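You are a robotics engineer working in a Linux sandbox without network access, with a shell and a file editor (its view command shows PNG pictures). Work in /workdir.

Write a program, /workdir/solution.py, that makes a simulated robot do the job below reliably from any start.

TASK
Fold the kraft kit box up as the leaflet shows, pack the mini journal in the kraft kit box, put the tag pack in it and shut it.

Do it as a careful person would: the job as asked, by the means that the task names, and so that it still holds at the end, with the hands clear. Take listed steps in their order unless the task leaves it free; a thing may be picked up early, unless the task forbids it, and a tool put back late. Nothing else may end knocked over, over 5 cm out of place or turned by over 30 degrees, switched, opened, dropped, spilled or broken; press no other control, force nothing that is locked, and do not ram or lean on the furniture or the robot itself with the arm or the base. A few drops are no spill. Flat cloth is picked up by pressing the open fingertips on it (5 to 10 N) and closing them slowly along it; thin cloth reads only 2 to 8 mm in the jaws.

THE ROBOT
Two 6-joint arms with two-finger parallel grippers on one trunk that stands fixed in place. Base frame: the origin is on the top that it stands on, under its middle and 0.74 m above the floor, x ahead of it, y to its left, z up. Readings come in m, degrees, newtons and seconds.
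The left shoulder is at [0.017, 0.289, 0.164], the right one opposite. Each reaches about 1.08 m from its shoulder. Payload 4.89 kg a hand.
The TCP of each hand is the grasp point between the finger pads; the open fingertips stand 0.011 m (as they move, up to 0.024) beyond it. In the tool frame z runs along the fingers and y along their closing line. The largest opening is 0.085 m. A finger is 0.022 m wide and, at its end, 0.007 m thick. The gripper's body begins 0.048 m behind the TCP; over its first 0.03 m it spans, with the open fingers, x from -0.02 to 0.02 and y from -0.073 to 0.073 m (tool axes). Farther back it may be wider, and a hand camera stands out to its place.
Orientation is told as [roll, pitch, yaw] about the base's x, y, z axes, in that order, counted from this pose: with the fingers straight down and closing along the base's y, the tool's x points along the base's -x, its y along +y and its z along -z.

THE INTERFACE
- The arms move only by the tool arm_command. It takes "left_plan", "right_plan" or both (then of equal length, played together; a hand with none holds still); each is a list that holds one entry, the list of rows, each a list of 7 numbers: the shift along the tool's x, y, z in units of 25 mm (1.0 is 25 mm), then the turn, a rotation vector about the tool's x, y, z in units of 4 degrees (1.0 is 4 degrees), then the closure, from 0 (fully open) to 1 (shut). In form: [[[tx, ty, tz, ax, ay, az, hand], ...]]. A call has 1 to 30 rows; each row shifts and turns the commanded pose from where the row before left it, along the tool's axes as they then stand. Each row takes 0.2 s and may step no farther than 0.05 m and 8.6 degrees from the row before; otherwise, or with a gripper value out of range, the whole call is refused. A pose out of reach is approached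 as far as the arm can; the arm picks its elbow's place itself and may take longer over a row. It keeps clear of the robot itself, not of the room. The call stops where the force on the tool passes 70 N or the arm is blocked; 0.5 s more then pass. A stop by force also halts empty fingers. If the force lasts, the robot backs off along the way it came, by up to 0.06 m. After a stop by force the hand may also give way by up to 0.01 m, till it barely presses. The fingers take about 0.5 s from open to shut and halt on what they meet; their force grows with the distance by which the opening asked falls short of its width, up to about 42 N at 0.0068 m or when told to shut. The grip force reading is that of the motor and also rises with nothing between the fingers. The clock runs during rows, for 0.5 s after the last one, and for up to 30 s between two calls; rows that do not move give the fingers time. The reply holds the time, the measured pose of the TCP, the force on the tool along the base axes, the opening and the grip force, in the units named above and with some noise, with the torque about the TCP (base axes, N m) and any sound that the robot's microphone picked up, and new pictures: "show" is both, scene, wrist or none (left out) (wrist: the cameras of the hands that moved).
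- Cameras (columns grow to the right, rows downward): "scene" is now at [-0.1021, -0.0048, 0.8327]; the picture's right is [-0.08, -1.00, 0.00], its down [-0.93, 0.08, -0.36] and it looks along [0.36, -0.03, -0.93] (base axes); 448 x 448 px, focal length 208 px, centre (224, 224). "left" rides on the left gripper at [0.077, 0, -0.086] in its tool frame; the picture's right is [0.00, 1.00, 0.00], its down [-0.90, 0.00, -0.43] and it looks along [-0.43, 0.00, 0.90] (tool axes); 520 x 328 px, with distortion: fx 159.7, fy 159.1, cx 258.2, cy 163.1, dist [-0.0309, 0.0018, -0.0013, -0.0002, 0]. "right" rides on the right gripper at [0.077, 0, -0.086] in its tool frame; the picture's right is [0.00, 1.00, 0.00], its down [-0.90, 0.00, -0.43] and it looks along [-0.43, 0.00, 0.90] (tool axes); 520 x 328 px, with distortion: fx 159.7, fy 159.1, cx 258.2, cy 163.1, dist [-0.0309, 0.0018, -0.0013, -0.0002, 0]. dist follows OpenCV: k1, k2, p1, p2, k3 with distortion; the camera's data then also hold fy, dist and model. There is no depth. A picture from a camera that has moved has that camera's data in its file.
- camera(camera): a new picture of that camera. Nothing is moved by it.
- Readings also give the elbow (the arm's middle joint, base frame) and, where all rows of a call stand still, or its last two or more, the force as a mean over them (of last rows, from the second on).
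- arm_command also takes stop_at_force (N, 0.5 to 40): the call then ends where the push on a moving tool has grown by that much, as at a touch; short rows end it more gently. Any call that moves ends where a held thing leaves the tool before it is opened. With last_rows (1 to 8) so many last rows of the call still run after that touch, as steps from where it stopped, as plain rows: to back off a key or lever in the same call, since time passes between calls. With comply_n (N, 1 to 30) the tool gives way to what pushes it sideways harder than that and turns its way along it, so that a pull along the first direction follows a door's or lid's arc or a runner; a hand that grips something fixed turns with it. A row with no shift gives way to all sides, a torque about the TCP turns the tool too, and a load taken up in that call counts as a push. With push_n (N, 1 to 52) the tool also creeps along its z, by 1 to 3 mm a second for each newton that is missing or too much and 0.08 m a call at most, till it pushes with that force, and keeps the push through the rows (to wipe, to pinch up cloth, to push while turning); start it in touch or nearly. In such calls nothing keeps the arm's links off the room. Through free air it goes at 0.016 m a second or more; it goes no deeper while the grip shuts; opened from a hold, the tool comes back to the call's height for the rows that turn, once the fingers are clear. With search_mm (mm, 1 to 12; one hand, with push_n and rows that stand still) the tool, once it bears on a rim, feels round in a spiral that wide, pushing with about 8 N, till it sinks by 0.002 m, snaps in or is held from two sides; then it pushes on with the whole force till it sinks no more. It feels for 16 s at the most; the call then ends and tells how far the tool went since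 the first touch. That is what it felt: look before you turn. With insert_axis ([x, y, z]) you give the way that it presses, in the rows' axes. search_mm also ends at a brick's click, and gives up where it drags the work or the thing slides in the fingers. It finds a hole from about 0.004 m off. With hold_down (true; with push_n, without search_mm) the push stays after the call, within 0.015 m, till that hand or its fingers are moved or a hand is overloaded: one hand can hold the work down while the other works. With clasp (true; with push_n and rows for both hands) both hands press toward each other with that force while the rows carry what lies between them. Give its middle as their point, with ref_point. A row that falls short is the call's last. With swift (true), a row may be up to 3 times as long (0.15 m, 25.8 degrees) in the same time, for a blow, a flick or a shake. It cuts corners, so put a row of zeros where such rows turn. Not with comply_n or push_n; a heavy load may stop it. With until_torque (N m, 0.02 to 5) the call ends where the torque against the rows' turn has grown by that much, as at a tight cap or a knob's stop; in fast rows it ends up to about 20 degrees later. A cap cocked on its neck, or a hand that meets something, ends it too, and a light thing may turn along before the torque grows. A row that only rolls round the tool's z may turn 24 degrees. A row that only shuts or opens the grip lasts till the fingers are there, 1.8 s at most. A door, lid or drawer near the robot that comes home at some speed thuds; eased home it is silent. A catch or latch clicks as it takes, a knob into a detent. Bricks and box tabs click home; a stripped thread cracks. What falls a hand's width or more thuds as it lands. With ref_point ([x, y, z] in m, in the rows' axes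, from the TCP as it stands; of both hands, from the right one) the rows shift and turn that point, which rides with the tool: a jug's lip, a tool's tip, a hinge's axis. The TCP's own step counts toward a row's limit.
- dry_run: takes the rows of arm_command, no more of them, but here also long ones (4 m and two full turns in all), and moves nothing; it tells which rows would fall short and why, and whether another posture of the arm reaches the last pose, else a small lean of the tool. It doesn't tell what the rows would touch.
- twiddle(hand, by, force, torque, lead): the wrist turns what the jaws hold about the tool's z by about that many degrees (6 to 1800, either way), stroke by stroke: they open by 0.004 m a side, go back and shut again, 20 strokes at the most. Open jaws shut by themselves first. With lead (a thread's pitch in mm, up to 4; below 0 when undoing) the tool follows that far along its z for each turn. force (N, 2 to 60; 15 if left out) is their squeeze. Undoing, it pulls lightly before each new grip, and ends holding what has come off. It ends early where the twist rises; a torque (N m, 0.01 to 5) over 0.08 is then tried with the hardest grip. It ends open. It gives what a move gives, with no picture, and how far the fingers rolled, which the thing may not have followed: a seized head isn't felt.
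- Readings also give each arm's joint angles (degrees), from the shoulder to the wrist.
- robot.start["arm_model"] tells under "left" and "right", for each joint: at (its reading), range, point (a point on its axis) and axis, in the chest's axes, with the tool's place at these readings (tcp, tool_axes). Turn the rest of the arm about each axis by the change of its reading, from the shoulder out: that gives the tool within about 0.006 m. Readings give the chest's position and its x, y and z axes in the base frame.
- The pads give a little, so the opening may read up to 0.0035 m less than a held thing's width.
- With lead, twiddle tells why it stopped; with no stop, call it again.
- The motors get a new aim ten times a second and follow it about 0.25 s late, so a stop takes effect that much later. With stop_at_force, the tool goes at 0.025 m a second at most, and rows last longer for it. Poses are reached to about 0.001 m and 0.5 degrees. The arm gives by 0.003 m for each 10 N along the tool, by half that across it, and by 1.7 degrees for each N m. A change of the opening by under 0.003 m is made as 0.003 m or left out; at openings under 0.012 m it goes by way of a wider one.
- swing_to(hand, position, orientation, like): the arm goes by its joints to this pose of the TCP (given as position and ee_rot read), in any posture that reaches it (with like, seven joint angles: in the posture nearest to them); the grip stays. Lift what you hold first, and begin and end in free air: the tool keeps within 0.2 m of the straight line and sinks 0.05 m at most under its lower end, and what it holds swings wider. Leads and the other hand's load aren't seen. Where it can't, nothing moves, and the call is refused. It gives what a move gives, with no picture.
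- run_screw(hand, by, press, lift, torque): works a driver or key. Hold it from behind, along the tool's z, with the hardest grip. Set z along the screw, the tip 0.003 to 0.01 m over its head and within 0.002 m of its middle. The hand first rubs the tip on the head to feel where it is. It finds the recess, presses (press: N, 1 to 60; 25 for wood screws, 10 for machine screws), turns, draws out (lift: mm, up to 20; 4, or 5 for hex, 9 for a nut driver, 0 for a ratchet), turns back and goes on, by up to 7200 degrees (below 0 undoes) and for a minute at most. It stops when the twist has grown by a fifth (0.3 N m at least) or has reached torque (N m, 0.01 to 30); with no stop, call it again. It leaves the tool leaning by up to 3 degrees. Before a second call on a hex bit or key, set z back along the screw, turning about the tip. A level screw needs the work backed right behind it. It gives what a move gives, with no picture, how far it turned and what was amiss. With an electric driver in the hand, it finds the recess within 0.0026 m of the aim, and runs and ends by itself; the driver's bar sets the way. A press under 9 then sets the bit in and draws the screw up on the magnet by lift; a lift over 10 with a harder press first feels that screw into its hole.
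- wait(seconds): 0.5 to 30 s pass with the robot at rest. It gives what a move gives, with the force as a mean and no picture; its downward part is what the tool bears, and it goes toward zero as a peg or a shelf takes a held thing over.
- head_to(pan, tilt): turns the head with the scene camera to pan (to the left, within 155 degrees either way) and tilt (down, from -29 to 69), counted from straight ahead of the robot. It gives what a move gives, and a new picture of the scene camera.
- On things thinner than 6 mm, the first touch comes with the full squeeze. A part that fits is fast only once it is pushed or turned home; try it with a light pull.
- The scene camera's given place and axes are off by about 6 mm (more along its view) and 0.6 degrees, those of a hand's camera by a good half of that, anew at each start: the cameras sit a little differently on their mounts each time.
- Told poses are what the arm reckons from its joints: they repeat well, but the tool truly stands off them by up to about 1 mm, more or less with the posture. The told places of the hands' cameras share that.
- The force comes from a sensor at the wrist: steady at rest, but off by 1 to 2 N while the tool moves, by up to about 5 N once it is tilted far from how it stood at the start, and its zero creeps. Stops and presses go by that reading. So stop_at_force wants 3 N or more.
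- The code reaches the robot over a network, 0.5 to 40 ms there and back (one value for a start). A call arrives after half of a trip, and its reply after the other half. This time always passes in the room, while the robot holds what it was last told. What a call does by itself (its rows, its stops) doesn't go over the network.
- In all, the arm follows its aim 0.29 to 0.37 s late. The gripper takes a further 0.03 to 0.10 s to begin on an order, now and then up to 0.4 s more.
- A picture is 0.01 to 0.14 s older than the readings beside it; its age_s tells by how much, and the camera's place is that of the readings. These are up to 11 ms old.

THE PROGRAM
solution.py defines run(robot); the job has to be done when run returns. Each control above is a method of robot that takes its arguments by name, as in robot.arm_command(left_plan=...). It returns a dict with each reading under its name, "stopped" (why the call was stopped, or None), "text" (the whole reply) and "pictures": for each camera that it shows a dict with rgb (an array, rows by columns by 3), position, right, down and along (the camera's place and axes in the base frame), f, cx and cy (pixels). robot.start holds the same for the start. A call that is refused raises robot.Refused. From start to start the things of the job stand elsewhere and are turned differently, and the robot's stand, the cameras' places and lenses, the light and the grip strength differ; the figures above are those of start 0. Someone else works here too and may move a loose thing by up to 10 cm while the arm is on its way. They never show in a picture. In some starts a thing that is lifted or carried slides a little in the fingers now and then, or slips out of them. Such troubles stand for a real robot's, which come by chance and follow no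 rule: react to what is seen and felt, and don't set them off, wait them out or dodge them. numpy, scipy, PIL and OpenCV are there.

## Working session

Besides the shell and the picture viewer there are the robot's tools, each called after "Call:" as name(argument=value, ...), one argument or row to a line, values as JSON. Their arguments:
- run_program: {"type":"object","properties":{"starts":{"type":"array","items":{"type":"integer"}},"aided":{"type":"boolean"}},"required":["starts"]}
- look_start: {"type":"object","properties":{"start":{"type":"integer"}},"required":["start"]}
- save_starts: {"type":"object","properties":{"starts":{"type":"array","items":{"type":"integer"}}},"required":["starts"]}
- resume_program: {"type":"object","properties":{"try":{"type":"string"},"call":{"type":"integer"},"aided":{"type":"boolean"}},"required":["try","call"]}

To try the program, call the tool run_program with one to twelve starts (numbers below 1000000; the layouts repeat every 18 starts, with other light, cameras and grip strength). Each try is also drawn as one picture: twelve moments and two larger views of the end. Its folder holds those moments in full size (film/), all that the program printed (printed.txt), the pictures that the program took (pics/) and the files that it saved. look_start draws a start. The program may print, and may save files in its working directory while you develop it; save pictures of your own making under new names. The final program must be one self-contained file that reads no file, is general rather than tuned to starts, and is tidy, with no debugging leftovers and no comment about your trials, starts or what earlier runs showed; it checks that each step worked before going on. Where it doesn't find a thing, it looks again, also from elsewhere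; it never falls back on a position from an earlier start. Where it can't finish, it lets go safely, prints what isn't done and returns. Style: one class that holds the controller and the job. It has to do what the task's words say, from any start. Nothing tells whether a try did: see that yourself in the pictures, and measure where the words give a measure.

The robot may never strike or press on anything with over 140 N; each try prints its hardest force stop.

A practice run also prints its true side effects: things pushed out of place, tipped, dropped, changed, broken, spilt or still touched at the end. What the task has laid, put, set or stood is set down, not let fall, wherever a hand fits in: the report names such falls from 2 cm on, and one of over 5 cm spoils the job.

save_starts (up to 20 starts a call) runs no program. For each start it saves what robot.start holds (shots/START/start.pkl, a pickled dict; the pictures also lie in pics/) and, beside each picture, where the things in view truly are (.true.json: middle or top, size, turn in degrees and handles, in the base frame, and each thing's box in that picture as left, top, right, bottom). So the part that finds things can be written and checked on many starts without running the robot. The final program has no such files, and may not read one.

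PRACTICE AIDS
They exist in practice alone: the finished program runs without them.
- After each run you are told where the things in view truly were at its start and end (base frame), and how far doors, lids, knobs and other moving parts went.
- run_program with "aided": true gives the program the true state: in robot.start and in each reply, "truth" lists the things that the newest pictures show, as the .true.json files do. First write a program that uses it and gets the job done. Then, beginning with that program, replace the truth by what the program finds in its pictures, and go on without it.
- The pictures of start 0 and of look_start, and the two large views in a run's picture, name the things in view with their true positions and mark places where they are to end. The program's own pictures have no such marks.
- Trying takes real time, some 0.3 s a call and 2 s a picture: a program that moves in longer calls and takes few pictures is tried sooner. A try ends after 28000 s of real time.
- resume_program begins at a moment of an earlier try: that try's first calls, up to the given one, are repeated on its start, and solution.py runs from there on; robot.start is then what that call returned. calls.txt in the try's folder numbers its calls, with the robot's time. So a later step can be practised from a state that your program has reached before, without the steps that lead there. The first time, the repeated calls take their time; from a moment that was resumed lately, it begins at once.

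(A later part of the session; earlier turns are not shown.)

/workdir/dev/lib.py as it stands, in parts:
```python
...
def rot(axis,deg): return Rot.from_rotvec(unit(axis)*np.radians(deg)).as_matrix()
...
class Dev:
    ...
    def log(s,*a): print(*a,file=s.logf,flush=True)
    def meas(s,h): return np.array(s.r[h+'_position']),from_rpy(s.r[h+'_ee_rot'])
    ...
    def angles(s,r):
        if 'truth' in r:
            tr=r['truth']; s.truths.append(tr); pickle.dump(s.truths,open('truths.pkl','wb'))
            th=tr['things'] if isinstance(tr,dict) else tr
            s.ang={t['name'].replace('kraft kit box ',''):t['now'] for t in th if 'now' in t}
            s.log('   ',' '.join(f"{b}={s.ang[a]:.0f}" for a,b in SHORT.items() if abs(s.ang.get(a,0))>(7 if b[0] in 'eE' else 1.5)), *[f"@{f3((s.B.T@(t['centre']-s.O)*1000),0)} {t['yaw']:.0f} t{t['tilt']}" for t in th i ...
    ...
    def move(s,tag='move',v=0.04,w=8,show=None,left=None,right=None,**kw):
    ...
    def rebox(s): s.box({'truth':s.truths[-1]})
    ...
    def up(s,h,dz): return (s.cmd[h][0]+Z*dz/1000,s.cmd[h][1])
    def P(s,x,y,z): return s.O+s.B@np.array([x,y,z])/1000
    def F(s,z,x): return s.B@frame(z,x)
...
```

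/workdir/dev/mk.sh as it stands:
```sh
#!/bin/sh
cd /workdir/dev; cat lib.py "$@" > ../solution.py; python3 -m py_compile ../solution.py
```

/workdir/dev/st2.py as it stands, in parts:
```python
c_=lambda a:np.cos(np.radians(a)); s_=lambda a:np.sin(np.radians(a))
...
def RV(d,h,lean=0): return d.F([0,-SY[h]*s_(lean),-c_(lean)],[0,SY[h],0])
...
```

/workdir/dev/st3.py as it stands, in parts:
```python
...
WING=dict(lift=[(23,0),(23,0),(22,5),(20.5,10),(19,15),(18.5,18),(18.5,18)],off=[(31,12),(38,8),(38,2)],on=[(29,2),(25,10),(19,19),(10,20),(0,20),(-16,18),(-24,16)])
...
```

```bash
cd /workdir; cat runs/024_start7/log.txt
```

```text
    S+=88 S-=88 E-=90 F=89 T=83 I=97 e-=88 B=46 W+=96 W-=96 P=92 @[312 -17 2] 70 t0
hold 302s | R p[20.0 -88.4 39.5] e[-0.1 -0.6 3.5] F[-1.4 -2.2 10.5]
    S+=88 S-=89 F=89 T=82 I=96 e-=88 B=45 W-=96 P=92 @[1 0 2] 70 t0
shut 306s | L p[-19.3 30.7 129.7] F[-1.2 -0.6 0.3]
    S+=88 S-=89 F=89 T=82 I=96 e-=90 B=91 L=32 W+=96 W-=96 P=92 @[4 1 2] 69 t0
shut 308s | L p[12.6 30.6 95.4] F[-0.2 0.3 0.7]
    S+=88 S-=89 F=89 T=82 I=96 e-=90 B=91 L=58 W+=96 W-=96 P=92 @[4 1 2] 69 t0
rel 311s | R p[19.8 -140.5 80.3] F[0.8 -0.2 0.1]
    S+=88 S-=89 F=89 T=82 I=96 e-=90 B=91 L=58 W+=96 W-=96 P=92 @[4 1 2] 69 t0
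shut 312s | L p[17.8 30.2 85.7] F[0.1 -0.3 1.3]
    S+=88 S-=89 F=89 T=82 I=96 e-=90 B=91 L=64 W+=96 W-=96 P=92 @[6 1 1] 68 t0
shut 313s | L p[22.3 30.1 74.9] F[-0.4 0.4 1.5]
    S+=88 S-=89 F=89 T=82 I=96 e-=90 B=91 L=70 W+=96 W-=96 P=92 @[7 1 2] 68 t0
shut 315s | L p[24.1 30.0 67.9] F[0.5 0.5 0.8]
    S+=88 S-=89 F=89 T=82 I=96 e-=90 B=91 L=74 W+=96 W-=96 P=92 @[8 -0 2] 68 t0
shut 317s | L p[25.8 30.4 66.0] e[-0.4 0.4 5.3] F[-3.0 1.0 14.9]
    S+=88 S-=89 F=89 T=82 I=96 e-=90 B=91 L=75 W+=96 W-=96 P=92 @[9 0 2] 67 t0
shut 318s | L p[27.6 30.6 65.4] e[0.1 0.5 12.1] F[-8.1 5.8 32.2]
    S+=89 S-=89 F=89 T=89 I=90 e-=90 B=91 L=75 W+=96 W-=96 P=92 @[9 0 2] 67 t1
shut 319s | L p[29.7 30.9 64.8] e[1.0 0.8 22.8] a1.5 F[-11.6 7.4 56.2]
    S+=89 S-=89 F=89 T=95 I=84 e-=90 B=91 L=75 W+=96 W-=96 P=92 @[9 0 4] 67 t3
shut 320s | L p[30.8 30.8 64.9] e[2.0 0.7 28.6] a2.1 F[0.1 -0.9 4.7] STOP in row 2 (left hand): F passed its limit at 7
    S+=90 S-=90 F=89 T=95 I=84 e-=90 B=91 L=75 W+=96 W-=96 P=92 @[13 2 2] 66 t0
rel 323s | L p[31.2 32.1 164.5] e[0.5 1.3 -0.4] F[0.4 0.1 -0.5] ## heard: thud
     @[170 -82 -662] 125 t135
     @[170 -82 -662] 125 t135
```

```bash
cd /workdir/dev; sed -n 92,112p ../runs/021_start7/calls.txt | tr '\n' ';'; cat > e15.py <<'E'
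def flap(d):
    R=d.F([0,0,-1],[-1,0,0]); y=20
    T=lambda a,z:d.G(-236-a-11,y,z,R)
    RP=d.F([-s_(12),0,-c_(12)],[0,-1,0]); P=lambda z:d.G(-122,y-8,z,RP)
    d.move('.pin',v=0.025,left=[T(38,70),T(38,8),T(38,4),T(38,4)],right=[P(70),P(14),P(8),P(5.5)])
    d.move('pin',right=[d.cmd['right']]*10,push_n=40,hold_down=True)
    d.move('.in',left=[T(38,1),T(33,1),T(29,1),T(29,1)],v=0.002)
    d.move('.down',left=[T(29,-2)]*2,v=0.001)
    d.move('in',left=[T(26.5,-2)]*2,v=0.001)
    d.move('lift',left=[T(a,z) for a,z in ((26.5,0),(26.5,2),(26,5),(24.5,10),(23,14),(21.5,17))],v=0.003,show='wrist')
    d.move('.off',left=[T(*p) for p in WING['off']],v=0.008,show='wrist')
    d.move('on',left=[T(*p) for p in WING['on']+[(-31,11)]*2],v=0.005,show='wrist')
    d.move('on',left=[T(*p) for p in [(-33,7)]*2],v=0.002,show='wrist')
    d.move('on',left=[T(*p) for p in [(-34,3)]*2],v=0.002,show='wrist')
    d.robot.wait(seconds=5)
    d.move('.off',left=[T(*p) for p in [(-30,12),(-24,19),(-14,24),(0,26),(15,26),(20,70)]],v=0.008,show='wrist')
    d.move('.rel',right=[d.up('right',70)]); d.rebox()
def raise_lid(d):
    R=d.F([0,0,-1],[-1,0,0]); y=30
    T=lambda a,z:d.G(-69-a-11,y,z,R); A=lambda t,r=165.5,dz=0:T(r*c_(t),r*s_(t)-dz)
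    G=lambda z,w:d.G(65.5,-20,z,RV(d,'right'),w)
    d.move('.grip',right=[G(70,40),G(70,40),G(70,40),G(16,40),G(16,20),G(16,0),G(16,0),G(16,0)],v=0.02)
    d.move('.in',left=[T(178,70),T(178,10),T(178,4)],v=0.025)
    d.move('.in',left=[T(178,1),T(168,1),T(167,1)],v=0.003)
    d.move('.in',left=[T(167,-1.5)]*2,v=0.001)
    d.move('in',left=[T(166,-1.5)]*2,v=0.001)
    d.move('arc',left=[A(t,166) for t in (0,3,8,15,22,30,38)],v=0.012,show='wrist')
    d.move('arc',left=[A(t,167,dz) for t,dz in ((46,3),(54,8),(62,14),(70,18),(80,20),(90,20),(93,20))],v=0.015,show='wrist')
    d.robot.wait(seconds=5)
    d.move('.off',left=[A(t,167,20) for t in (80,65,50)]+[T(140,115),T(140,190)],v=0.025,show='wrist')
    d.B=rot(Z,-35); d.O=np.array([.26,-.03,0])
    d.move('slide',right=[G(16,0),G(16,0)],v=0.012,w=4)
    d.move('.rel',right=[G(16,40)]*3)
    d.move('.rel',right=[G(70,40)],show='wrist'); d.rebox()
def shut(d):
    R=d.F([0,0,-1],[-1,0,0]); y=30
    T=lambda a,z:d.G(-69-a-11,y,z,R); A=lambda t,r=165.5,dz=0:T(r*c_(t),r*s_(t)-dz)
    Lp=lambda l,r=108,b=0:T(b-r*s_(l)+1.5*c_(l),40.5+r*c_(l)+1.5*s_(l))
    H=lambda z,yy=-88:d.G(20,yy,z,RV(d,'right',20))
    d.move('.hold',right=[H(75),H(75),H(75),H(46)],left=[T(140,190),T(140,115),T(125,105),T(125,105)],v=0.02)
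    d.move('hold',right=[H(35),H(35),H(35)],v=0.002,show='wrist')
    d.move('shut',left=[A(t,167,20) for t in (54,65,80,90,97)]+[Lp(l) for l in (20,28,35)],v=0.02,show='wrist')
    d.move('shut',left=[Lp(l) for l in (45,55,60,60)],v=0.012,show='wrist')
    d.move('rel',right=[H(44),H(44),H(48,-110),H(80,-140)],v=0.01,show='wrist')
    for ls in ((66,72),(76,),(80,),(84,),(87,),(90,),(92,)):
        d.move('shut',left=[Lp(l) for l in ls+ls[-1:]],v=0.006,show='wrist')
        if d.r['left_wrist_force'][2]>20: break
    d.move('rel',left=[d.up('left',10)],v=0.002,show='wrist')
    d.move('rel',left=[d.up('left',20)],v=0.005,show='wrist')
    d.move('rel',left=[d.up('left',70)],v=0.01,show='wrist')
    d.robot.wait(seconds=10); d.angles(d.robot.camera(camera='left'))
def run(robot):
    d=Dev(robot); d.angles(robot.camera(camera='right')); d.rebox()
    flap(d); raise_lid(d); shut(d)
E
bash mk.sh st2.py st3.py e15.py
```

```text
92 226.9 s arm_command;93 228.3 s arm_command;94 230.4 s arm_command;95 231.5 s arm_command;96 232.5 s arm_command;97 233.6 s arm_command;98 235.0 s arm_command;99 236.7 s arm_command;100 241.3 s arm_command;101 246.8 s wait;102 250.3 s arm_command;103 251.3 s arm_command;104 254.4 s arm_command;105 257.0 s arm_command;106 259.7 s arm_command;107 261.8 s arm_command;108 262.8 s arm_command;109 266.4 s arm_command;110 268.9 s wait;111 270.5 s arm_command;
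```

```bash
cd /workdir/dev; sed -n 84,93p ../runs/021_start7/calls.txt | tr '\n' ';'; head -3 ../runs/021_start7/log.txt
```

```text
84 201.1 s arm_command;85 203.7 s arm_command;86 208.9 s arm_command;87 214.5 s wait;88 217.9 s arm_command;89 217.9 s camera;90 222.0 s arm_command;91 224.7 s arm_command;92 226.9 s arm_command;93 228.3 s arm_command;    S+=88 S-=88 F=89 T=83 I=96 e+=88 e-=88 W+=96 W-=96 @[310 -19 2] 70 t0
pin 225s | R p[-149.3 21.9 4.8] e[0.6 2.1 -0.7] F[0.2 -13.7 35.6]
in 227s | L p[-277.4 20.0 0.3] e[-1.4 -0.2 -0.7] F[-5.5 -1.5 0.3]
```

Call:
resume_program(
  try="021_start7",
  call=88,
  aided=true,
)

```text
start 7: the program crashed; ended at 296 s after 31 calls; force stops 0; side effects: kit box lid is still touched; kit box left side is still touched; picture: runs/025_start7/film.png
truly, at the start (base frame, m): kraft kit box middle [0.22, 0.011, 0.002], turned 118.0 degrees; mini journal middle [0.211, -0.243, 0.009], turned 47.0 degrees; kraft kit box inside top [0.218, 0.01, 0.003], turned 118.0 degrees; tag pack middle [0.138, 0.236, 0.008], turned 101.0 degrees; kraft kit box inner wall middle [0.338, 0.073, 0.002], turned to 0.0 degrees (shut 90.0, open 0.0); kraft kit box left front ear middle [0.349, -0.041, 0.002], turned to 0.0 degrees (shut 90.0, open 0.0); kraft kit box wall top middle [0.319, 0.063, 0.002], turned to -0.0 degrees (shut 90.0, open 0.0); kraft kit box right front ear middle [0.25, 0.147, 0.002], turned to 0.0 degrees (shut 90.0, open 0.0); kraft kit box left side middle [0.269, -0.083, 0.002], turned to 0.0 degrees (shut 90.0, open 0.0); kraft kit box front wall middle [0.298, 0.052, 0.002], turned to -0.0 degrees (shut 90.0, open 0.0)
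truly, at the end (base frame, m): kraft kit box middle [0.254, -0.029, 0.016], turned 55.0 degrees; mini journal middle [0.211, -0.243, 0.009], turned 47.0 degrees; kraft kit box inside top [0.253, -0.028, 0.017], turned 55.0 degrees; tag pack middle [0.138, 0.236, 0.008], turned 101.0 degrees; kraft kit box left side middle [0.204, -0.101, 0.021], turned to 92.0 degrees (shut 90.0, open 0.0); kraft kit box right side middle [0.302, 0.039, 0.05], turned to 88.5 degrees (shut 90.0, open 0.0); kraft kit box wall top middle [0.305, -0.072, 0.055], turned to 83.5 degrees (shut 90.0, open 0.0); kraft kit box left back ear middle [0.162, -0.044, 0.024], turned to 88.1 degrees (shut 90.0, open 0.0); kraft kit box inner wall middle [0.303, -0.067, 0.036], turned to 95.4 degrees (shut 90.0, open 0.0); kraft kit box front wall middle [0.309, -0.071, 0.035], turned to 89.3 degrees (shut 90.0, open 0.0); kraft kit box right back ear middle [0.235, 0.059, 0.046], turned to 87.6 degrees (shut 90.0, open 0.0); kraft kit box back wall middle [0.182, 0.022, 0.017], turned to 2.8 degrees (shut 90.0, open 0.0); kraft kit box left lid wing middle [0.074, -0.008, 0.048], turned to 95.9 degrees (shut 90.0, open 0.0); kraft kit box right lid wing middle [0.165, 0.122, 0.075], turned to 95.6 degrees (shut 90.0, open 0.0); kraft kit box lid middle [0.117, 0.061, 0.048], turned to 26.0 degrees (shut 90.0, open 0.0); kraft kit box lid flap middle [0.075, 0.082, 0.09], turned to 102.5 degrees (shut 90.0, open 0.0)
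truly, parts that move: kraft kit box inner wall turns from 90 (shut) to 0 (open) degrees: 0 at the start, 0 to 97.1 on the way, 95.4 at the end; kraft kit box left front ear turns from 90 (shut) to 0 (open) degrees: 0 at the start, 0 to 0 on the way, 0 at the end; kraft kit box wall top turns from 90 (shut) to 0 (open) degrees: -0 at the start, -0 to 83.7 on the way, 83.5 at the end; kraft kit box right front ear turns from 90 (shut) to 0 (open) degrees: 0 at the start, 0 to 0 on the way, 0 at the end; kraft kit box left side turns from 90 (shut) to 0 (open) degrees: 0 at the start, 0 to 92 on the way, 92 at the end; kraft kit box front wall turns from 90 (shut) to 0 (open) degrees: -0 at the start, -0 to 90 on the way, 89.3 at the end; kraft kit box right lid wing turns from 90 (shut) to 0 (open) degrees: 95.8 at the start, 95.6 to 95.8 on the way, 95.6 at the end; kraft kit box left lid wing turns from 90 (shut) to 0 (open) degrees: 96 at the start, 95.9 to 96 on the way, 95.9 at the end
Traceback (most recent call last):
  File "solution.py", line 322, in run
    flap(d); raise_lid(d); shut(d)
                           ~~~~^^^
  File "solution.py", line 312, in shut
    d.move('rel',right=[H(44),H(44),H(48,-110),H(80,-140)],v=0.01,show='wrist')
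    ~~~~~~^^^^^^^^^^^^^^^^^^^^^^^^^^^^^^^^^^^^^^^^^^^^^^^^^^^^^^^^^^^^^^^^^^^^^
  File "solution.py", line 94, in move
    if 'out of reach' in s.r['text']: raise RuntimeError('short')
                                      ^^^^^^^^^^^^^^^^^^^^^^^^^^^
RuntimeError: short
```

```bash
cd /workdir; cat runs/025_start7/log.txt
```

```text
    S+=88 S-=88 F=89 T=83 I=96 e+=88 e-=88 W+=96 W-=96 @[310 -19 2] 70 t0
pin 225s | R p[-122.4 12.3 2.3] e[-0.5 0.3 -3.2] F[5.0 -9.6 32.2]
in 230s | L p[-277.2 19.6 0.2] e[-3.5 -0.4 2.2] F[-15.5 0.1 8.7]
lift 233s | L p[-272.6 20.2 16.6] e[-3.8 0.2 -0.4] a0.8 F[-13.8 1.0 2.5]
    S+=88 S-=88 F=89 T=83 I=96 e-=88 W+=96 W-=96 P=32 @[1 1 2] 70 t0
    S+=88 S-=88 F=89 T=83 I=96 e-=88 W+=96 W-=96 P=12 @[1 1 2] 70 t0
on 240s | L p[-215.7 20.1 11.9] F[-0.4 0.3 2.3]
    S+=88 S-=88 F=89 T=83 I=96 e+=88 e-=88 W+=96 W-=96 P=163 @[1 1 2] 70 t0
on 241s | L p[-213.7 20.1 7.9] F[-1.2 -0.6 2.7]
    S+=88 S-=88 F=89 T=83 I=96 e-=88 W+=96 W-=96 P=170 @[1 1 2] 70 t0
on 243s | L p[-213.6 20.0 6.7] e[-0.6 0.0 3.7] F[-4.8 -0.2 12.2]
    S+=88 S-=88 F=89 T=83 I=96 e-=88 W+=96 W-=96 P=172 @[1 1 2] 70 t0
    S+=88 S-=88 F=89 T=83 I=96 e-=88 W+=96 W-=96 P=102 @[1 1 2] 70 t0
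in 265s | L p[-248.8 30.7 0.3] e[-2.7 0.7 1.8] F[-9.9 3.0 5.9]
arc 268s | L p[-211.1 30.2 102.4] F[-2.4 0.4 0.0]
    S+=88 S-=88 F=90 T=84 I=97 e-=88 B=16 L=28 W+=96 W-=96 P=103 @[-2 0 2] 70 t0
arc 271s | L p[-71.2 30.0 147.5] F[0.3 0.1 -0.3]
    S+=88 S-=88 F=90 T=84 I=97 e+=88 e-=88 L=26 W+=96 W-=96 P=102 @[-3 1 2] 70 t0
    S+=88 S-=88 F=90 T=84 I=97 e+=88 e-=88 L=26 W+=96 W-=96 P=102 @[-4 1 2] 70 t0
slide 281s | R p[62.2 -21.0 2.8] e[-3.2 -1.2 -12.9] F[1.3 1.6 6.6] w9.2
    S+=88 S-=88 F=89 T=84 I=95 e+=88 e-=88 B=2 L=25 W+=96 W-=96 P=102 @[-5 -1 2] 55 t0
hold 289s | R p[16.8 -86.5 39.4] e[-3.2 1.1 4.3] a1.2 F[-1.2 -4.1 41.0]
    S+=88 S-=92 F=89 T=84 I=95 e+=88 e-=88 B=2 L=25 W+=96 W-=96 P=102 @[0 0 2] 55 t0
shut 292s | L p[-20.0 29.9 130.7] F[0.1 0.1 -0.1]
    S+=88 S-=92 F=89 T=84 I=95 e+=88 e-=88 B=2 L=25 W+=96 W-=96 P=102 @[0 0 2] 55 t0
shut 294s | L p[12.4 29.7 96.9] F[-0.2 0.2 0.2]
    S+=88 S-=92 F=89 T=84 I=95 e+=88 e-=88 B=2 L=25 W+=96 W-=96 P=102 @[-1 1 2] 55 t0
rel 296s | R p[17.2 -92.9 39.1] e[-2.7 47.0 -40.9] F[0.3 -0.6 12.3] ## right hand out of reach, approached as far as the arm can: row 4 (row 4: the arm would meet the robot's body; short by 0.007 m and 0.0 degrees)
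```

```bash
cd /workdir/dev; grep -n "" ../runs/025_start7/calls.txt | sed -n 96,106p | tr '\n' ';'; python - <<'E'
s=open('/workdir/dev/e15.py').read()
a=s.index('def raise_lid'); b=s.index('def shut')
s=s[:a]+'''def raise_lid(d):
    R=d.F([0,0,-1],[-1,0,0]); y=30
    T=lambda a,z:d.G(-69-a-11,y,z,R); A=lambda t,r=165.5,dz=0:T(r*c_(t),r*s_(t)-dz)
    G=lambda z,w:d.G(65.5,-40,z,RV(d,'right'),w)
    def W(t,w,back=0,lean=0):
        r,h=130,12+back
        return d.G(-69-r*c_(t)+h*s_(t),80,1.5+r*s_(t)+h*c_(t),d.F([-s_(t+lean),0,-c_(t+lean)],[-c_(t+lean),0,s_(t+lean)]),w)
    d.move('.grip',right=[G(70,40),G(70,40),G(70,40),G(16,40),G(16,20),G(16,0),G(16,0),G(16,0)],
       left=[W(0,36,60)]*3+[W(0,36),W(0,20),W(0,0),W(0,0),W(0,0)],v=0.02)
    d.move('arc',left=[W(t,0) for t in (10,20,30,40,50,58,58)],v=0.015,w=5,show='wrist')
    d.robot.wait(seconds=3)
    d.move('.back',left=[W(t,0) for t in (50,40,30,25)],v=0.015,w=5,show='wrist')
    d.move('.off',left=[W(25,36)]*3+[W(25,36,60)],v=0.02,show='wrist')
    d.move('.in',left=[T(190,130),T(190,20)],v=0.025,show='wrist')
    d.move('push',left=[T(150,28),T(140,45),T(120,75)]+[A(t,167,20) for t in (54,65,80,90,93)],v=0.015,show='wrist')
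    d.robot.wait(seconds=5)
    d.move('.off',left=[A(t,167,20) for t in (80,65,50)]+[T(140,115),T(140,190)],v=0.025,show='wrist')
    d.O=np.array([.285,-.02,0])
    d.move('slide',right=[G(16,0),G(16,0)],v=0.012,w=4)
    d.move('.rel',right=[G(16,40)]*3)
    d.move('.rel',right=[G(70,40)],show='wrist'); d.rebox()
'''+s[b:]
s=s.replace("H(48,-110),H(80,-140)","H(46,-104),H(90,-108)").replace("flap(d); raise_lid","raise_lid")
open('/workdir/dev/e15.py','w').write(s)
E
bash mk.sh st2.py st3.py e15.py
```

```text
96:96 234.7 s arm_command;97:97 240.0 s arm_command;98:98 241.4 s arm_command;99:99 242.9 s arm_command;100:100 248.4 s wait;101:101 252.3 s arm_command;102:102 253.3 s arm_command;103:103 258.1 s arm_command;104:104 259.8 s arm_command;105:105 262.2 s arm_command;106:106 263.7 s arm_command;
```

Call:
resume_program(
  try="025_start7",
  call=102,
  aided=true,
)

```text
start 7: the program ran to its end; ended at 326 s after 30 calls; force stops 0; side effects: kit box lid is still touched; picture: runs/026_start7/film.png
truly, at the start (base frame, m): kraft kit box middle [0.22, 0.011, 0.002], turned 118.0 degrees; mini journal middle [0.211, -0.243, 0.009], turned 47.0 degrees; kraft kit box inside top [0.218, 0.01, 0.003], turned 118.0 degrees; tag pack middle [0.138, 0.236, 0.008], turned 101.0 degrees; kraft kit box inner wall middle [0.338, 0.073, 0.002], turned to 0.0 degrees (shut 90.0, open 0.0); kraft kit box left front ear middle [0.349, -0.041, 0.002], turned to 0.0 degrees (shut 90.0, open 0.0); kraft kit box wall top middle [0.319, 0.063, 0.002], turned to -0.0 degrees (shut 90.0, open 0.0); kraft kit box right front ear middle [0.25, 0.147, 0.002], turned to 0.0 degrees (shut 90.0, open 0.0); kraft kit box left side middle [0.269,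 -0.083, 0.002], turned to 0.0 degrees (shut 90.0, open 0.0); kraft kit box front wall middle [0.298, 0.052, 0.002], turned to -0.0 degrees (shut 90.0, open 0.0)
truly, at the end (base frame, m): kraft kit box middle [0.304, -0.023, 0.002], turned 63.0 degrees; mini journal middle [0.211, -0.243, 0.009], turned 47.0 degrees; tag pack middle [0.138, 0.236, 0.008], turned 101.0 degrees; kraft kit box lid flap middle [0.308, -0.025, 0.125], turned to 102.3 degrees (shut 90.0, open 0.0); kraft kit box left lid wing middle [0.239, -0.081, 0.08], turned to 95.8 degrees (shut 90.0, open 0.0); kraft kit box lid middle [0.264, -0.003, 0.087], turned to 62.4 degrees (shut 90.0, open 0.0); kraft kit box left side middle [0.265, -0.101, 0.021], turned to 89.2 degrees (shut 90.0, open 0.0); kraft kit box right lid wing middle [0.313, 0.064, 0.08], turned to 90.1 degrees (shut 90.0, open 0.0); kraft kit box left back ear middle [0.216, -0.051, 0.021], turned to 87.8 degrees (shut 90.0, open 0.0); kraft kit box wall top middle [0.363, -0.053, 0.041], turned to 81.9 degrees (shut 90.0, open 0.0); kraft kit box right side middle [0.343, 0.054, 0.021], turned to 89.2 degrees (shut 90.0, open 0.0); kraft kit box inner wall middle [0.36, -0.051, 0.022], turned to 96.9 degrees (shut 90.0, open 0.0); kraft kit box front wall middle [0.366, -0.054, 0.021], turned to 89.3 degrees (shut 90.0, open 0.0); kraft kit box back wall middle [0.235, 0.011, 0.02], turned to 66.1 degrees (shut 90.0, open 0.0)
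truly, parts that move: kraft kit box inner wall turns from 90 (shut) to 0 (open) degrees: 0 at the start, 0 to 98 on the way, 96.9 at the end; kraft kit box left front ear turns from 90 (shut) to 0 (open) degrees: 0 at the start, 0 to 0 on the way, 0 at the end; kraft kit box wall top turns from 90 (shut) to 0 (open) degrees: -0 at the start, -0 to 83.1 on the way, 81.9 at the end; kraft kit box right front ear turns from 90 (shut) to 0 (open) degrees: 0 at the start, 0 to 0 on the way, 0 at the end; kraft kit box left side turns from 90 (shut) to 0 (open) degrees: 0 at the start, 0 to 89.2 on the way, 89.2 at the end; kraft kit box front wall turns from 90 (shut) to 0 (open) degrees: -0 at the start, -0 to 90.3 on the way, 89.3 at the end; kraft kit box right lid wing turns from 90 (shut) to 0 (open) degrees: 95.8 at the start, 90.1 to 95.8 on the way, 90.1 at the end; kraft kit box left lid wing turns from 90 (shut) to 0 (open) degrees: 96 at the start, 95.8 to 96 on the way, 95.8 at the end
```

```bash
cd /workdir; cat runs/026_start7/log.txt
```

```text
    S+=88 S-=88 F=89 T=83 I=96 e+=88 e-=88 W+=96 W-=96 P=102 @[311 -18 2] 70 t0
arc 262s | L p[-130.1 81.4 117.8] e[-2.2 1.3 -0.4] F[-3.5 2.1 0.7] w2.9
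    S+=89 S-=89 F=90 T=83 I=98 e+=88 e-=88 B=54 L=4 W+=90 W-=96 P=102 @[0 0 3] 70 t1
    S+=89 S-=89 F=90 T=83 I=98 e+=88 e-=88 B=26 W+=90 W-=96 P=102 @[-1 -0 2] 70 t0
    S+=89 S-=89 F=90 T=83 I=98 e+=88 e-=88 B=24 W+=90 W-=96 P=102 @[-1 1 2] 70 t0
    S+=89 S-=89 F=90 T=83 I=98 e+=88 e-=88 B=24 W+=90 W-=96 P=102 @[-1 1 2] 70 t0
push 277s | L p[-71.2 31.2 146.0] e[0.1 1.2 -0.8] F[-0.7 -0.2 -0.8]
    S+=89 S-=89 F=90 T=83 I=98 e+=89 e-=89 B=86 L=10 W+=90 W-=96 P=102 @[-1 1 3] 70 t1
    S+=89 S-=89 F=90 T=83 I=98 e+=88 e-=88 B=43 W+=90 W-=96 P=102 @[-1 1 2] 70 t0
slide 286s | R p[65.1 -40.4 14.7] F[0.3 -0.5 -0.2] w9.6
    S+=89 S-=89 F=89 T=82 I=97 e+=88 e-=88 B=43 W+=90 W-=96 P=102 @[-1 -0 2] 70 t0
hold 294s | R p[19.7 -87.9 39.6] e[-0.2 0.0 4.6] F[-1.8 -2.7 14.6]
    S+=89 S-=89 F=89 T=82 I=97 e+=88 e-=88 B=43 W+=90 W-=96 P=102 @[-0 1 2] 70 t0
shut 298s | L p[-19.7 30.7 129.4] F[-1.5 -0.1 0.2]
    S+=89 S-=89 F=89 T=82 I=97 e-=90 B=91 L=34 W+=90 W-=96 P=102 @[2 2 2] 70 t0
shut 299s | L p[12.9 31.1 95.7] F[-0.5 0.6 0.7]
    S+=89 S-=89 F=89 T=82 I=97 e-=90 B=91 L=59 W+=90 W-=96 P=102 @[2 2 2] 70 t0
rel 302s | R p[19.8 -108.1 90.1] F[1.0 0.2 -0.4]
    S+=89 S-=89 F=89 T=82 I=97 B=91 L=59 W+=90 W-=96 P=102 @[2 2 2] 70 t0
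shut 303s | L p[21.9 30.9 75.3] F[0.7 -0.6 0.8]
    S+=89 S-=89 F=89 T=82 I=97 B=91 L=71 W+=90 W-=96 P=102 @[3 1 2] 69 t0
shut 305s | L p[24.3 31.1 67.9] F[0.1 0.4 1.0]
    S+=89 S-=89 F=89 T=82 I=97 B=91 L=75 W+=90 W-=96 P=102 @[3 1 2] 69 t0
shut 306s | L p[26.0 31.5 60.6] e[-0.2 1.5 -0.1] F[0.3 -0.5 1.0]
    S+=89 S-=89 F=89 T=82 I=97 B=91 L=79 W+=90 W-=96 P=102 @[4 1 2] 69 t0
shut 307s | L p[27.5 31.2 53.2] e[0.2 1.2 -0.1] F[0.3 0.2 0.6]
    S+=89 S-=89 F=89 T=82 I=97 B=91 L=83 W+=90 W-=96 P=102 @[4 1 2] 69 t0
shut 308s | L p[27.3 31.1 47.4] F[1.4 0.1 0.8]
    S+=89 S-=89 F=89 T=82 I=97 B=91 L=86 W+=90 W-=96 P=102 @[4 1 2] 69 t0
shut 309s | L p[27.5 31.1 41.9] e[-0.5 1.1 -0.1] F[0.6 0.0 1.7]
    S+=89 S-=89 F=89 T=82 I=97 B=91 L=89 W+=90 W-=96 P=102 @[4 1 2] 69 t0
shut 310s | L p[27.3 31.2 38.6] e[-0.7 1.2 0.4] F[0.1 0.4 1.9]
    S+=89 S-=89 F=89 T=82 I=97 B=91 L=92 W+=90 W-=96 P=102 @[4 1 2] 69 t0
rel 312s | L p[27.9 31.7 48.3] e[-0.1 1.7 0.1] F[0.3 -0.4 0.2]
    S+=89 S-=89 F=89 T=82 I=97 B=90 L=86 W+=90 W-=96 P=102 @[4 1 2] 69 t0
rel 313s | L p[28.1 31.1 67.8] F[0.3 -0.4 0.4]
    S+=89 S-=89 F=89 T=82 I=97 B=86 L=80 W+=90 W-=96 P=102 @[5 2 2] 69 t0
rel 316s | L p[27.6 30.8 138.2] F[0.5 -0.0 -0.1]
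    S+=89 S-=89 F=89 T=82 I=97 B=66 L=62 W+=90 W-=96 P=102 @[20 4 2] 63 t0
    S+=89 S-=89 F=89 T=82 I=97 B=66 L=62 W+=90 W-=96 P=102 @[20 4 2] 63 t0
```

```bash
cd /workdir; ls; ls runs/026_start7/film runs/026_start7/pics | tr '\n' ' ' | cut -c1-1500; ls *.png /tmp/*.png 2>/dev/null; tail -12 runs/026_start7/calls.txt
```

```text
__pycache__
all.png
dev
pics
runs
shots
solution.py
start0
z.png
z2.png
runs/026_start7/film: 00_214s.png 01_227s.png 02_227s.png 03_240s.png 04_253s.png 05_267s.png 06_267s.png 07_282s.png 08_297s.png 09_313s.png 10_313s.png 11_326s.png  runs/026_start7/pics: 141_right.json 141_right.png 143_left.json 143_left.png 145_left.json 145_left.png 147_left.json 147_left.png 148_left.json 148_left.png 149_left.json 149_left.png 152_left.json 152_left.png 155_right.json 155_right.png 157_right.json 157_right.png 158_left.json 158_left.png 160_left.json 160_left.png 161_right.json 161_right.png 162_left.json 162_left.png 163_left.json 163_left.png 164_left.json 164_left.png 165_left.json 165_left.png 166_left.json 166_left.png 167_left.json 167_left.png 168_left.json 168_left.png 169_left.json 169_left.png 170_left.json 170_left.png 172_left.json 172_left.png 174_left.json 174_left.png 
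all.png
z.png
z2.png
121 303.4 s arm_command
122 304.7 s arm_command
123 305.9 s arm_command
124 307.2 s arm_command
125 308.2 s arm_command
126 309.3 s arm_command
127 310.3 s arm_command
128 312.0 s arm_command
129 313.4 s arm_command
130 315.5 s arm_command
131 326.0 s wait
132 326.0 s camera
```

View /workdir/runs/026_start7/film.png

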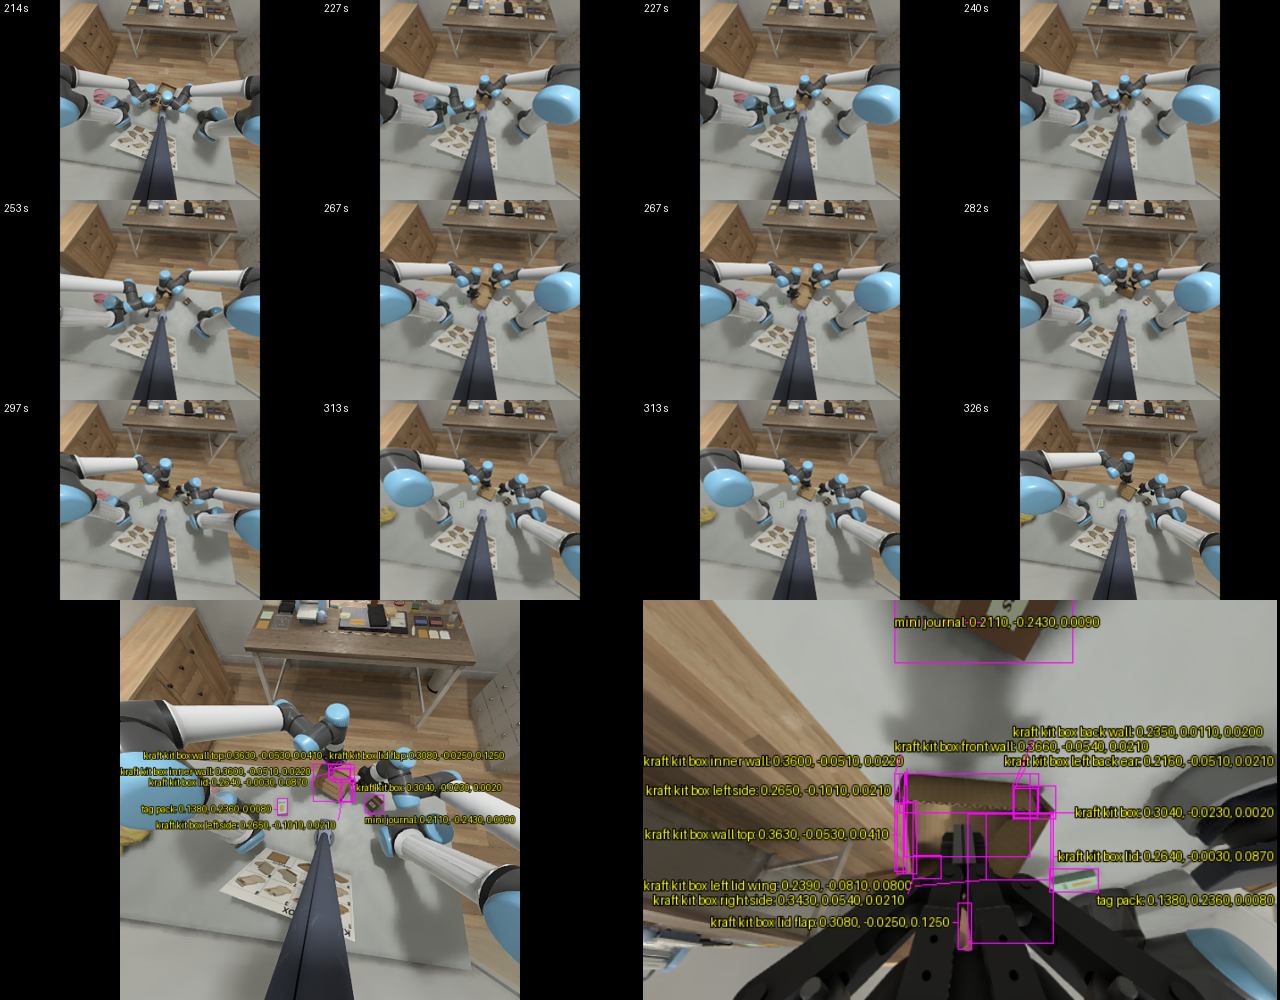

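```bash
cd /workdir; ls pics | head; for d in runs/00[1-5]*; do echo $d $(ls $d/pics | grep png | tr '\n' ' ' | cut -c1-300); done
```

```text
runs/002_start1 000_left.png 000_right.png 000_scene.png
runs/003_start13 000_left.png 000_right.png 000_scene.png 003_left.png 005_left.png 008_left.png 010_left.png 012_left.png 013_scene.png 016_left.png
runs/004_start0 000_left.png 000_right.png 000_scene.png 003_left.png 006_left.png 008_left.png 010_left.png 013_left.png 015_left.png 018_left.png 045_scene.png
runs/005_start15 000_left.png 000_right.png 000_scene.png 016_right.png 017_right.png 018_right.png 020_right.png 021_right.png 022_right.png 025_right.png 026_right.png 027_right.png 028_right.png 030_right.png 031_right.png 032_right.png 034_right.png 035_right.png 036_right.png 037_right.png 039_right.png 040_rig
```

```bash
cd /workdir; python - <<'E'
import cv2,numpy as np
a=[cv2.imread(f'runs/003_start13/pics/{n:03d}_left.png') for n in (3,5,8,10,12,16)]
cv2.imwrite('z.png',np.vstack([np.hstack(a[:3]),np.hstack(a[3:])]))
E
```

```text
(no output)
```

View /workdir/z.png

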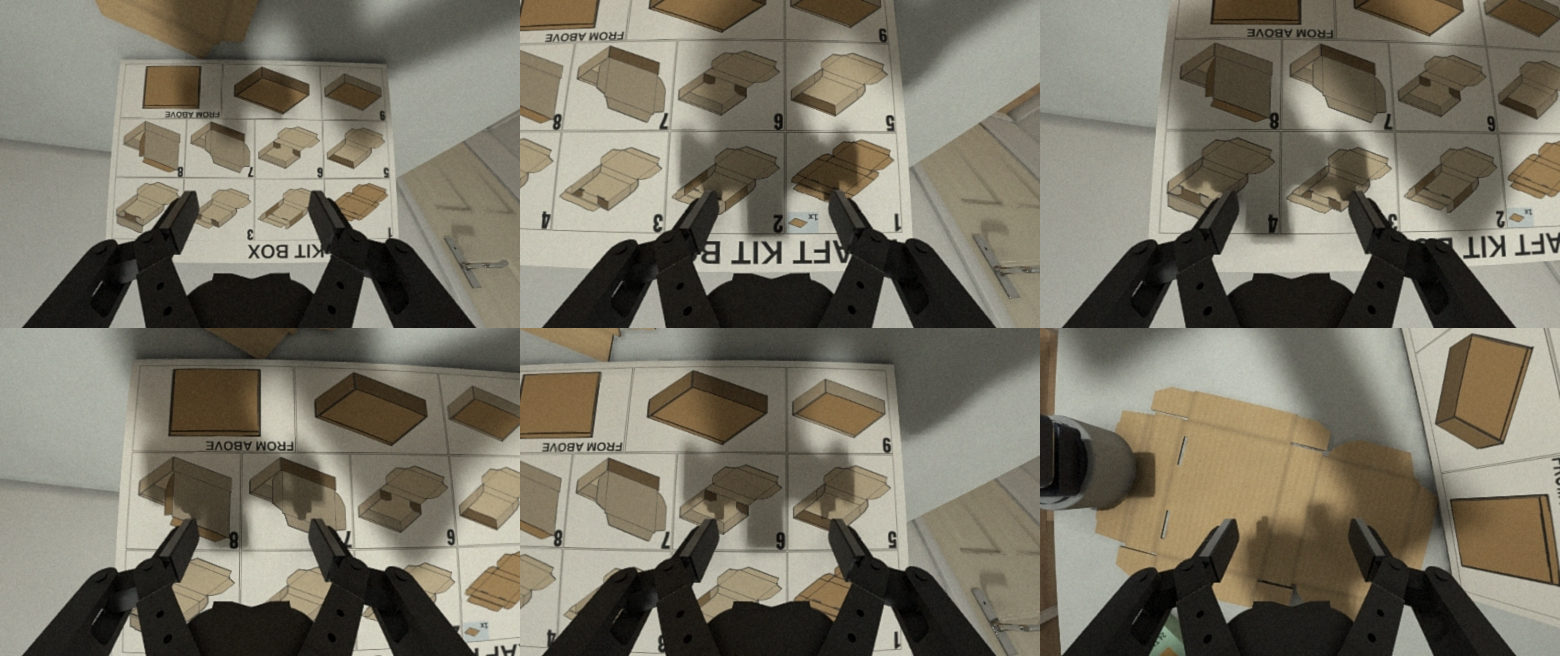

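```bash
cd /workdir/dev; cat > e16.py <<'E'
def run(robot):
    d=Dev(robot); d.angles(robot.camera(camera='left')); d.rebox()
    for i in range(8):
        d.move('press',left=[d.up('left',-2)]*2,v=0.002,show='wrist')
        if d.r['left_wrist_force'][2]>22: break
    for i in range(4):
        r=robot.wait(seconds=15); d.log(r['t'],r['left_wrist_force'],[l for l in r['text'].split('\n') if 'heard' in l])
    for dz in (6,6,6,10,15,20,30):
        d.move('rel',left=[d.up('left',dz)]*2,v=0.004,show='wrist')
    d.robot.wait(seconds=10); d.angles(d.robot.camera(camera='left'))
E
bash mk.sh st2.py st3.py e16.py
```

```text
(no output)
```

Call:
resume_program(
  try="026_start7",
  call=127,
  aided=true,
)

```text
start 7: the program ran to its end; ended at 399 s after 19 calls; force stops 0; side effects: kit box lid is still touched; picture: runs/027_start7/film.png
truly, at the start (base frame, m): kraft kit box middle [0.22, 0.011, 0.002], turned 118.0 degrees; mini journal middle [0.211, -0.243, 0.009], turned 47.0 degrees; kraft kit box inside top [0.218, 0.01, 0.003], turned 118.0 degrees; tag pack middle [0.138, 0.236, 0.008], turned 101.0 degrees; kraft kit box inner wall middle [0.338, 0.073, 0.002], turned to 0.0 degrees (shut 90.0, open 0.0); kraft kit box left front ear middle [0.349, -0.041, 0.002], turned to 0.0 degrees (shut 90.0, open 0.0); kraft kit box wall top middle [0.319, 0.063, 0.002], turned to -0.0 degrees (shut 90.0, open 0.0); kraft kit box right front ear middle [0.25, 0.147, 0.002], turned to 0.0 degrees (shut 90.0, open 0.0); kraft kit box left side middle [0.269, -0.083, 0.002], turned to 0.0 degrees (shut 90.0, open 0.0); kraft kit box front wall middle [0.298, 0.052, 0.002], turned to -0.0 degrees (shut 90.0, open 0.0)
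truly, at the end (base frame, m): kraft kit box middle [0.288, -0.02, 0.002], turned 69.0 degrees; mini journal middle [0.211, -0.243, 0.009], turned 47.0 degrees; kraft kit box inside top [0.286, -0.019, 0.003], turned 69.0 degrees; tag pack middle [0.138, 0.236, 0.008], turned 101.0 degrees; kraft kit box lid flap middle [0.315, -0.031, 0.105], turned to 102.3 degrees (shut 90.0, open 0.0); kraft kit box left lid wing middle [0.243, -0.089, 0.069], turned to 95.6 degrees (shut 90.0, open 0.0); kraft kit box lid middle [0.262, -0.01, 0.079], turned to 64.6 degrees (shut 90.0, open 0.0); kraft kit box left side middle [0.256, -0.101, 0.021], turned to 89.4 degrees (shut 90.0, open 0.0); kraft kit box right lid wing middle [0.302, 0.062, 0.069], turned to 90.1 degrees (shut 90.0, open 0.0); kraft kit box wall top middle [0.349, -0.044, 0.041], turned to 81.9 degrees (shut 90.0, open 0.0); kraft kit box inner wall middle [0.346, -0.043, 0.022], turned to 97.0 degrees (shut 90.0, open 0.0); kraft kit box front wall middle [0.353, -0.045, 0.021], turned to 89.3 degrees (shut 90.0, open 0.0); kraft kit box right side middle [0.319, 0.061, 0.021], turned to 89.4 degrees (shut 90.0, open 0.0); kraft kit box back wall middle [0.219, 0.007, 0.021], turned to 77.2 degrees (shut 90.0, open 0.0)
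truly, parts that move: kraft kit box inner wall turns from 90 (shut) to 0 (open) degrees: 0 at the start, 0 to 98 on the way, 97 at the end; kraft kit box left front ear turns from 90 (shut) to 0 (open) degrees: 0 at the start, 0 to 0 on the way, 0 at the end; kraft kit box wall top turns from 90 (shut) to 0 (open) degrees: -0 at the start, -0 to 81.9 on the way, 81.9 at the end; kraft kit box right front ear turns from 90 (shut) to 0 (open) degrees: 0 at the start, 0 to 0 on the way, 0 at the end; kraft kit box left side turns from 90 (shut) to 0 (open) degrees: 0 at the start, 0 to 89.5 on the way, 89.4 at the end; kraft kit box front wall turns from 90 (shut) to 0 (open) degrees: -0 at the start, -0 to 89.3 on the way, 89.3 at the end; kraft kit box back wall turns from 90 (shut) to 0 (open) degrees: -0.3 at the start, -0.6 to 90.8 on the way, 77.2 at the end; kraft kit box lid flap turns from 90 (shut) to 0 (open) degrees: 102.5 at the start, 102.3 to 105.9 on the way, 102.3 at the end
```

```bash
cd /workdir; cat runs/027_start7/log.txt
```

```text
    S+=89 S-=89 F=89 T=82 I=97 e+=90 e-=90 B=91 L=92 W+=90 W-=96 P=102 @[288 -20 2] 69 t0
press 311s | L p[23.1 30.2 37.2] F[0.2 0.4 4.4]
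    S+=89 S-=89 F=89 T=82 I=97 e+=90 e-=90 B=91 L=93 W+=90 W-=96 P=102 @[0 0 2] 69 t0
press 312s | L p[23.1 30.1 37.0] e[-0.1 -0.4 2.4] F[-0.9 0.9 8.2]
    S+=89 S-=89 F=89 T=82 I=97 e+=90 e-=90 B=91 L=93 W+=90 W-=96 P=102 @[0 0 2] 69 t0
press 314s | L p[23.2 30.1 36.8] e[0.0 -0.3 4.2] F[-2.1 1.5 13.2]
    S+=89 S-=89 F=89 T=82 I=97 e+=90 e-=90 B=91 L=93 W+=90 W-=96 P=103 @[0 0 2] 69 t0
press 315s | L p[23.1 30.1 36.7] e[0.0 -0.3 6.1] F[-3.4 2.3 18.6]
    S+=89 S-=89 T=82 I=97 e+=90 e-=90 B=91 L=93 W+=90 W-=96 P=103 @[0 0 1] 69 t0
press 316s | L p[23.2 30.1 36.5] e[0.1 -0.4 7.9] F[-4.6 3.0 24.0]
    S+=89 S-=89 F=89 T=82 I=97 e+=90 e-=90 B=91 L=93 W+=90 W-=96 P=104 @[0 0 1] 69 t0
331.2 [-1.4, 2.3, 22.6] []
346.7 [-0.6, 1.6, 22.5] []
362.2 [0.1, 0.7, 22.2] []
377.7 [0.4, 0.4, 22.2] []
rel 379s | L p[24.8 29.5 36.8] e[1.5 -0.9 2.2] F[2.7 -0.4 8.2]
    S+=90 S-=90 F=89 T=82 I=97 e+=90 e-=90 B=90 L=93 W+=90 W-=96 P=106 @[1 -1 2] 69 t0
rel 380s | L p[23.4 30.2 39.6] F[0.3 0.3 0.6]
    S+=90 S-=90 F=89 T=82 I=97 e+=89 e-=89 B=89 L=92 W+=90 W-=96 P=102 @[0 0 2] 69 t0
rel 382s | L p[23.2 30.3 46.1] F[0.4 -0.2 0.2]
    S+=90 S-=90 F=89 T=82 I=97 e+=89 e-=89 B=89 L=89 W+=90 W-=96 P=102 @[0 0 2] 69 t0
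rel 383s | L p[22.8 30.2 55.2] e[-0.3 -0.2 -1.4] F[0.0 0.2 -0.2]
    S+=90 S-=90 I=97 e+=89 e-=89 B=87 L=86 W+=90 W-=96 P=102 @[0 0 2] 69 t0
rel 385s | L p[23.1 30.1 70.2] e[-0.1 -0.4 -1.4] F[0.4 0.4 -0.1]
    S+=90 S-=90 I=97 e+=89 e-=89 B=85 L=80 W+=90 W-=96 P=102 @[0 0 2] 69 t0
rel 386s | L p[23.5 30.7 90.6] F[0.2 -0.0 -0.2]
    S+=90 S-=90 I=97 e+=89 e-=89 B=83 L=72 W+=90 W-=96 P=102 @[0 0 2] 69 t0
rel 389s | L p[23.1 30.1 119.7] e[-0.1 -0.4 -1.9] F[0.5 -0.5 0.0]
    S+=90 S-=90 I=97 e+=88 e-=88 B=77 L=64 W+=90 W-=96 P=102 @[0 0 2] 69 t0
    S+=89 S-=89 I=97 e+=88 e-=88 B=77 L=65 W+=90 W-=96 P=102 @[0 0 2] 69 t0
```

```bash
cd /workdir/dev; python - <<'E'
s=open('/workdir/dev/e15.py').read()
a=s.index("    d.move('on',left=[T(*p) for p in WING['on']"); b=s.index('def raise_lid')
s=s[:a]+'''    d.move('on',left=[T(*p) for p in [(29,2),(25,10),(19,19),(10,20),(0,20),(-4,20),(-4,20)]],v=0.005,show='wrist')
    d.robot.wait(seconds=3)
    d.move('.off',left=[T(*p) for p in [(10,20),(30,20),(32,70)]],v=0.012,show='wrist')
    d.move('.rel',right=[d.up('right',70)]); d.cmd['right']=d.meas('right'); d.rebox()
'''+s[b:]
s=s.replace("T(190,130),T(190,20)","T(205,130),T(205,20)").replace("[T(140,115),T(140,190)]","[T(150,115),T(150,200)]")
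a=s.index('def shut')
s=s[:a]+'''def shut(d):
    y=10
    def O(x,z,w,t=0):
        R=d.F([-s_(t),0,-c_(t)],[0,1,0]); return d.G(x+w/2*c_(t),y,z-w/2*s_(t),R,w)
    def O2(ax,az,bx,bz): return O(ax,az,np.hypot(bx-ax,bz-az),np.degrees(np.arctan2(az-bz,bx-ax)))
    A=lambda t:(-69-167*c_(t),167*s_(t)-20)
    Lp=lambda l,r=108:(-69+r*s_(l)-1.5*c_(l),40.5+r*c_(l)+1.5*s_(l))
    H=lambda z,yy=-88:d.G(20,yy,z,RV(d,'right',20))
    d.move('.hold',right=[H(75),H(75),H(75),H(46)],left=[O(-205,200,80),O(-205,200,80),O(-205,115,80),O(-195,105,80)],v=0.02)
    d.move('hold',right=[H(35),H(35),H(35)],v=0.002,show='wrist')
    d.move('shut',left=[O(*A(t),80) for t in (54,65,80,90,97)]+[O(*Lp(l),80) for l in (20,28,35)],v=0.02,show='wrist')
    d.move('shut',left=[O(*Lp(l),80) for l in (45,55,62,62)],v=0.012,show='wrist')
    K=lambda x,z,yy=y:d.G(x-11,yy,z,d.F([0,0,-1],[0,-1,0]))
    K=lambda x,z,yy=y:d.G(x-8,yy,z,d.F([s_(8),0,-c_(8)],[0,-1,0]))
    d.move('rel',right=[H(44),H(44),H(46,-104),H(70,-110),K(-90,70,-110),K(-90,70),K(-90,26)],v=0.02,show='wrist')
    d.move('back',right=[K(-66,26)]*2,v=0.004,show='wrist')
    for l,bx,bz in ((63,92,72),(66,72,70),(69,60,66),(71,57,62),(75,58,54),(78,58.5,49)):
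        d.move('tuck',left=[O2(*Lp(l,102),bx,bz)]*2,v=0.005,w=3,show='wrist')
    d.move('open',left=[O(*Lp(79,102),55)]*3,v=0.005,w=3,show='wrist')
    for l in (84,89,92,94):
        d.move('down',left=[O(*Lp(l,102),55)]*2,v=0.004,show='wrist')
        if d.r['left_wrist_force'][2]>12: break
    d.robot.wait(seconds=5)
    d.move('rel',left=[d.up('left',10)],v=0.002,show='wrist')
    d.move('rel',left=[d.up('left',20)],v=0.005,show='wrist')
    d.move('rel',right=[K(-90,26),K(-90,120)],v=0.005,show='wrist')
    d.move('rel',left=[d.up('left',100)],v=0.01,show='wrist')
    d.robot.wait(seconds=15); d.angles(d.robot.camera(camera='left'))
def run(robot):
    d=Dev(robot); d.angles(robot.camera(camera='right')); d.rebox()
    flap(d); raise_lid(d); shut(d)
'''
open('/workdir/dev/e17.py','w').write(s)
E
bash mk.sh st2.py st3.py e17.py
```

```text
(no output)
```

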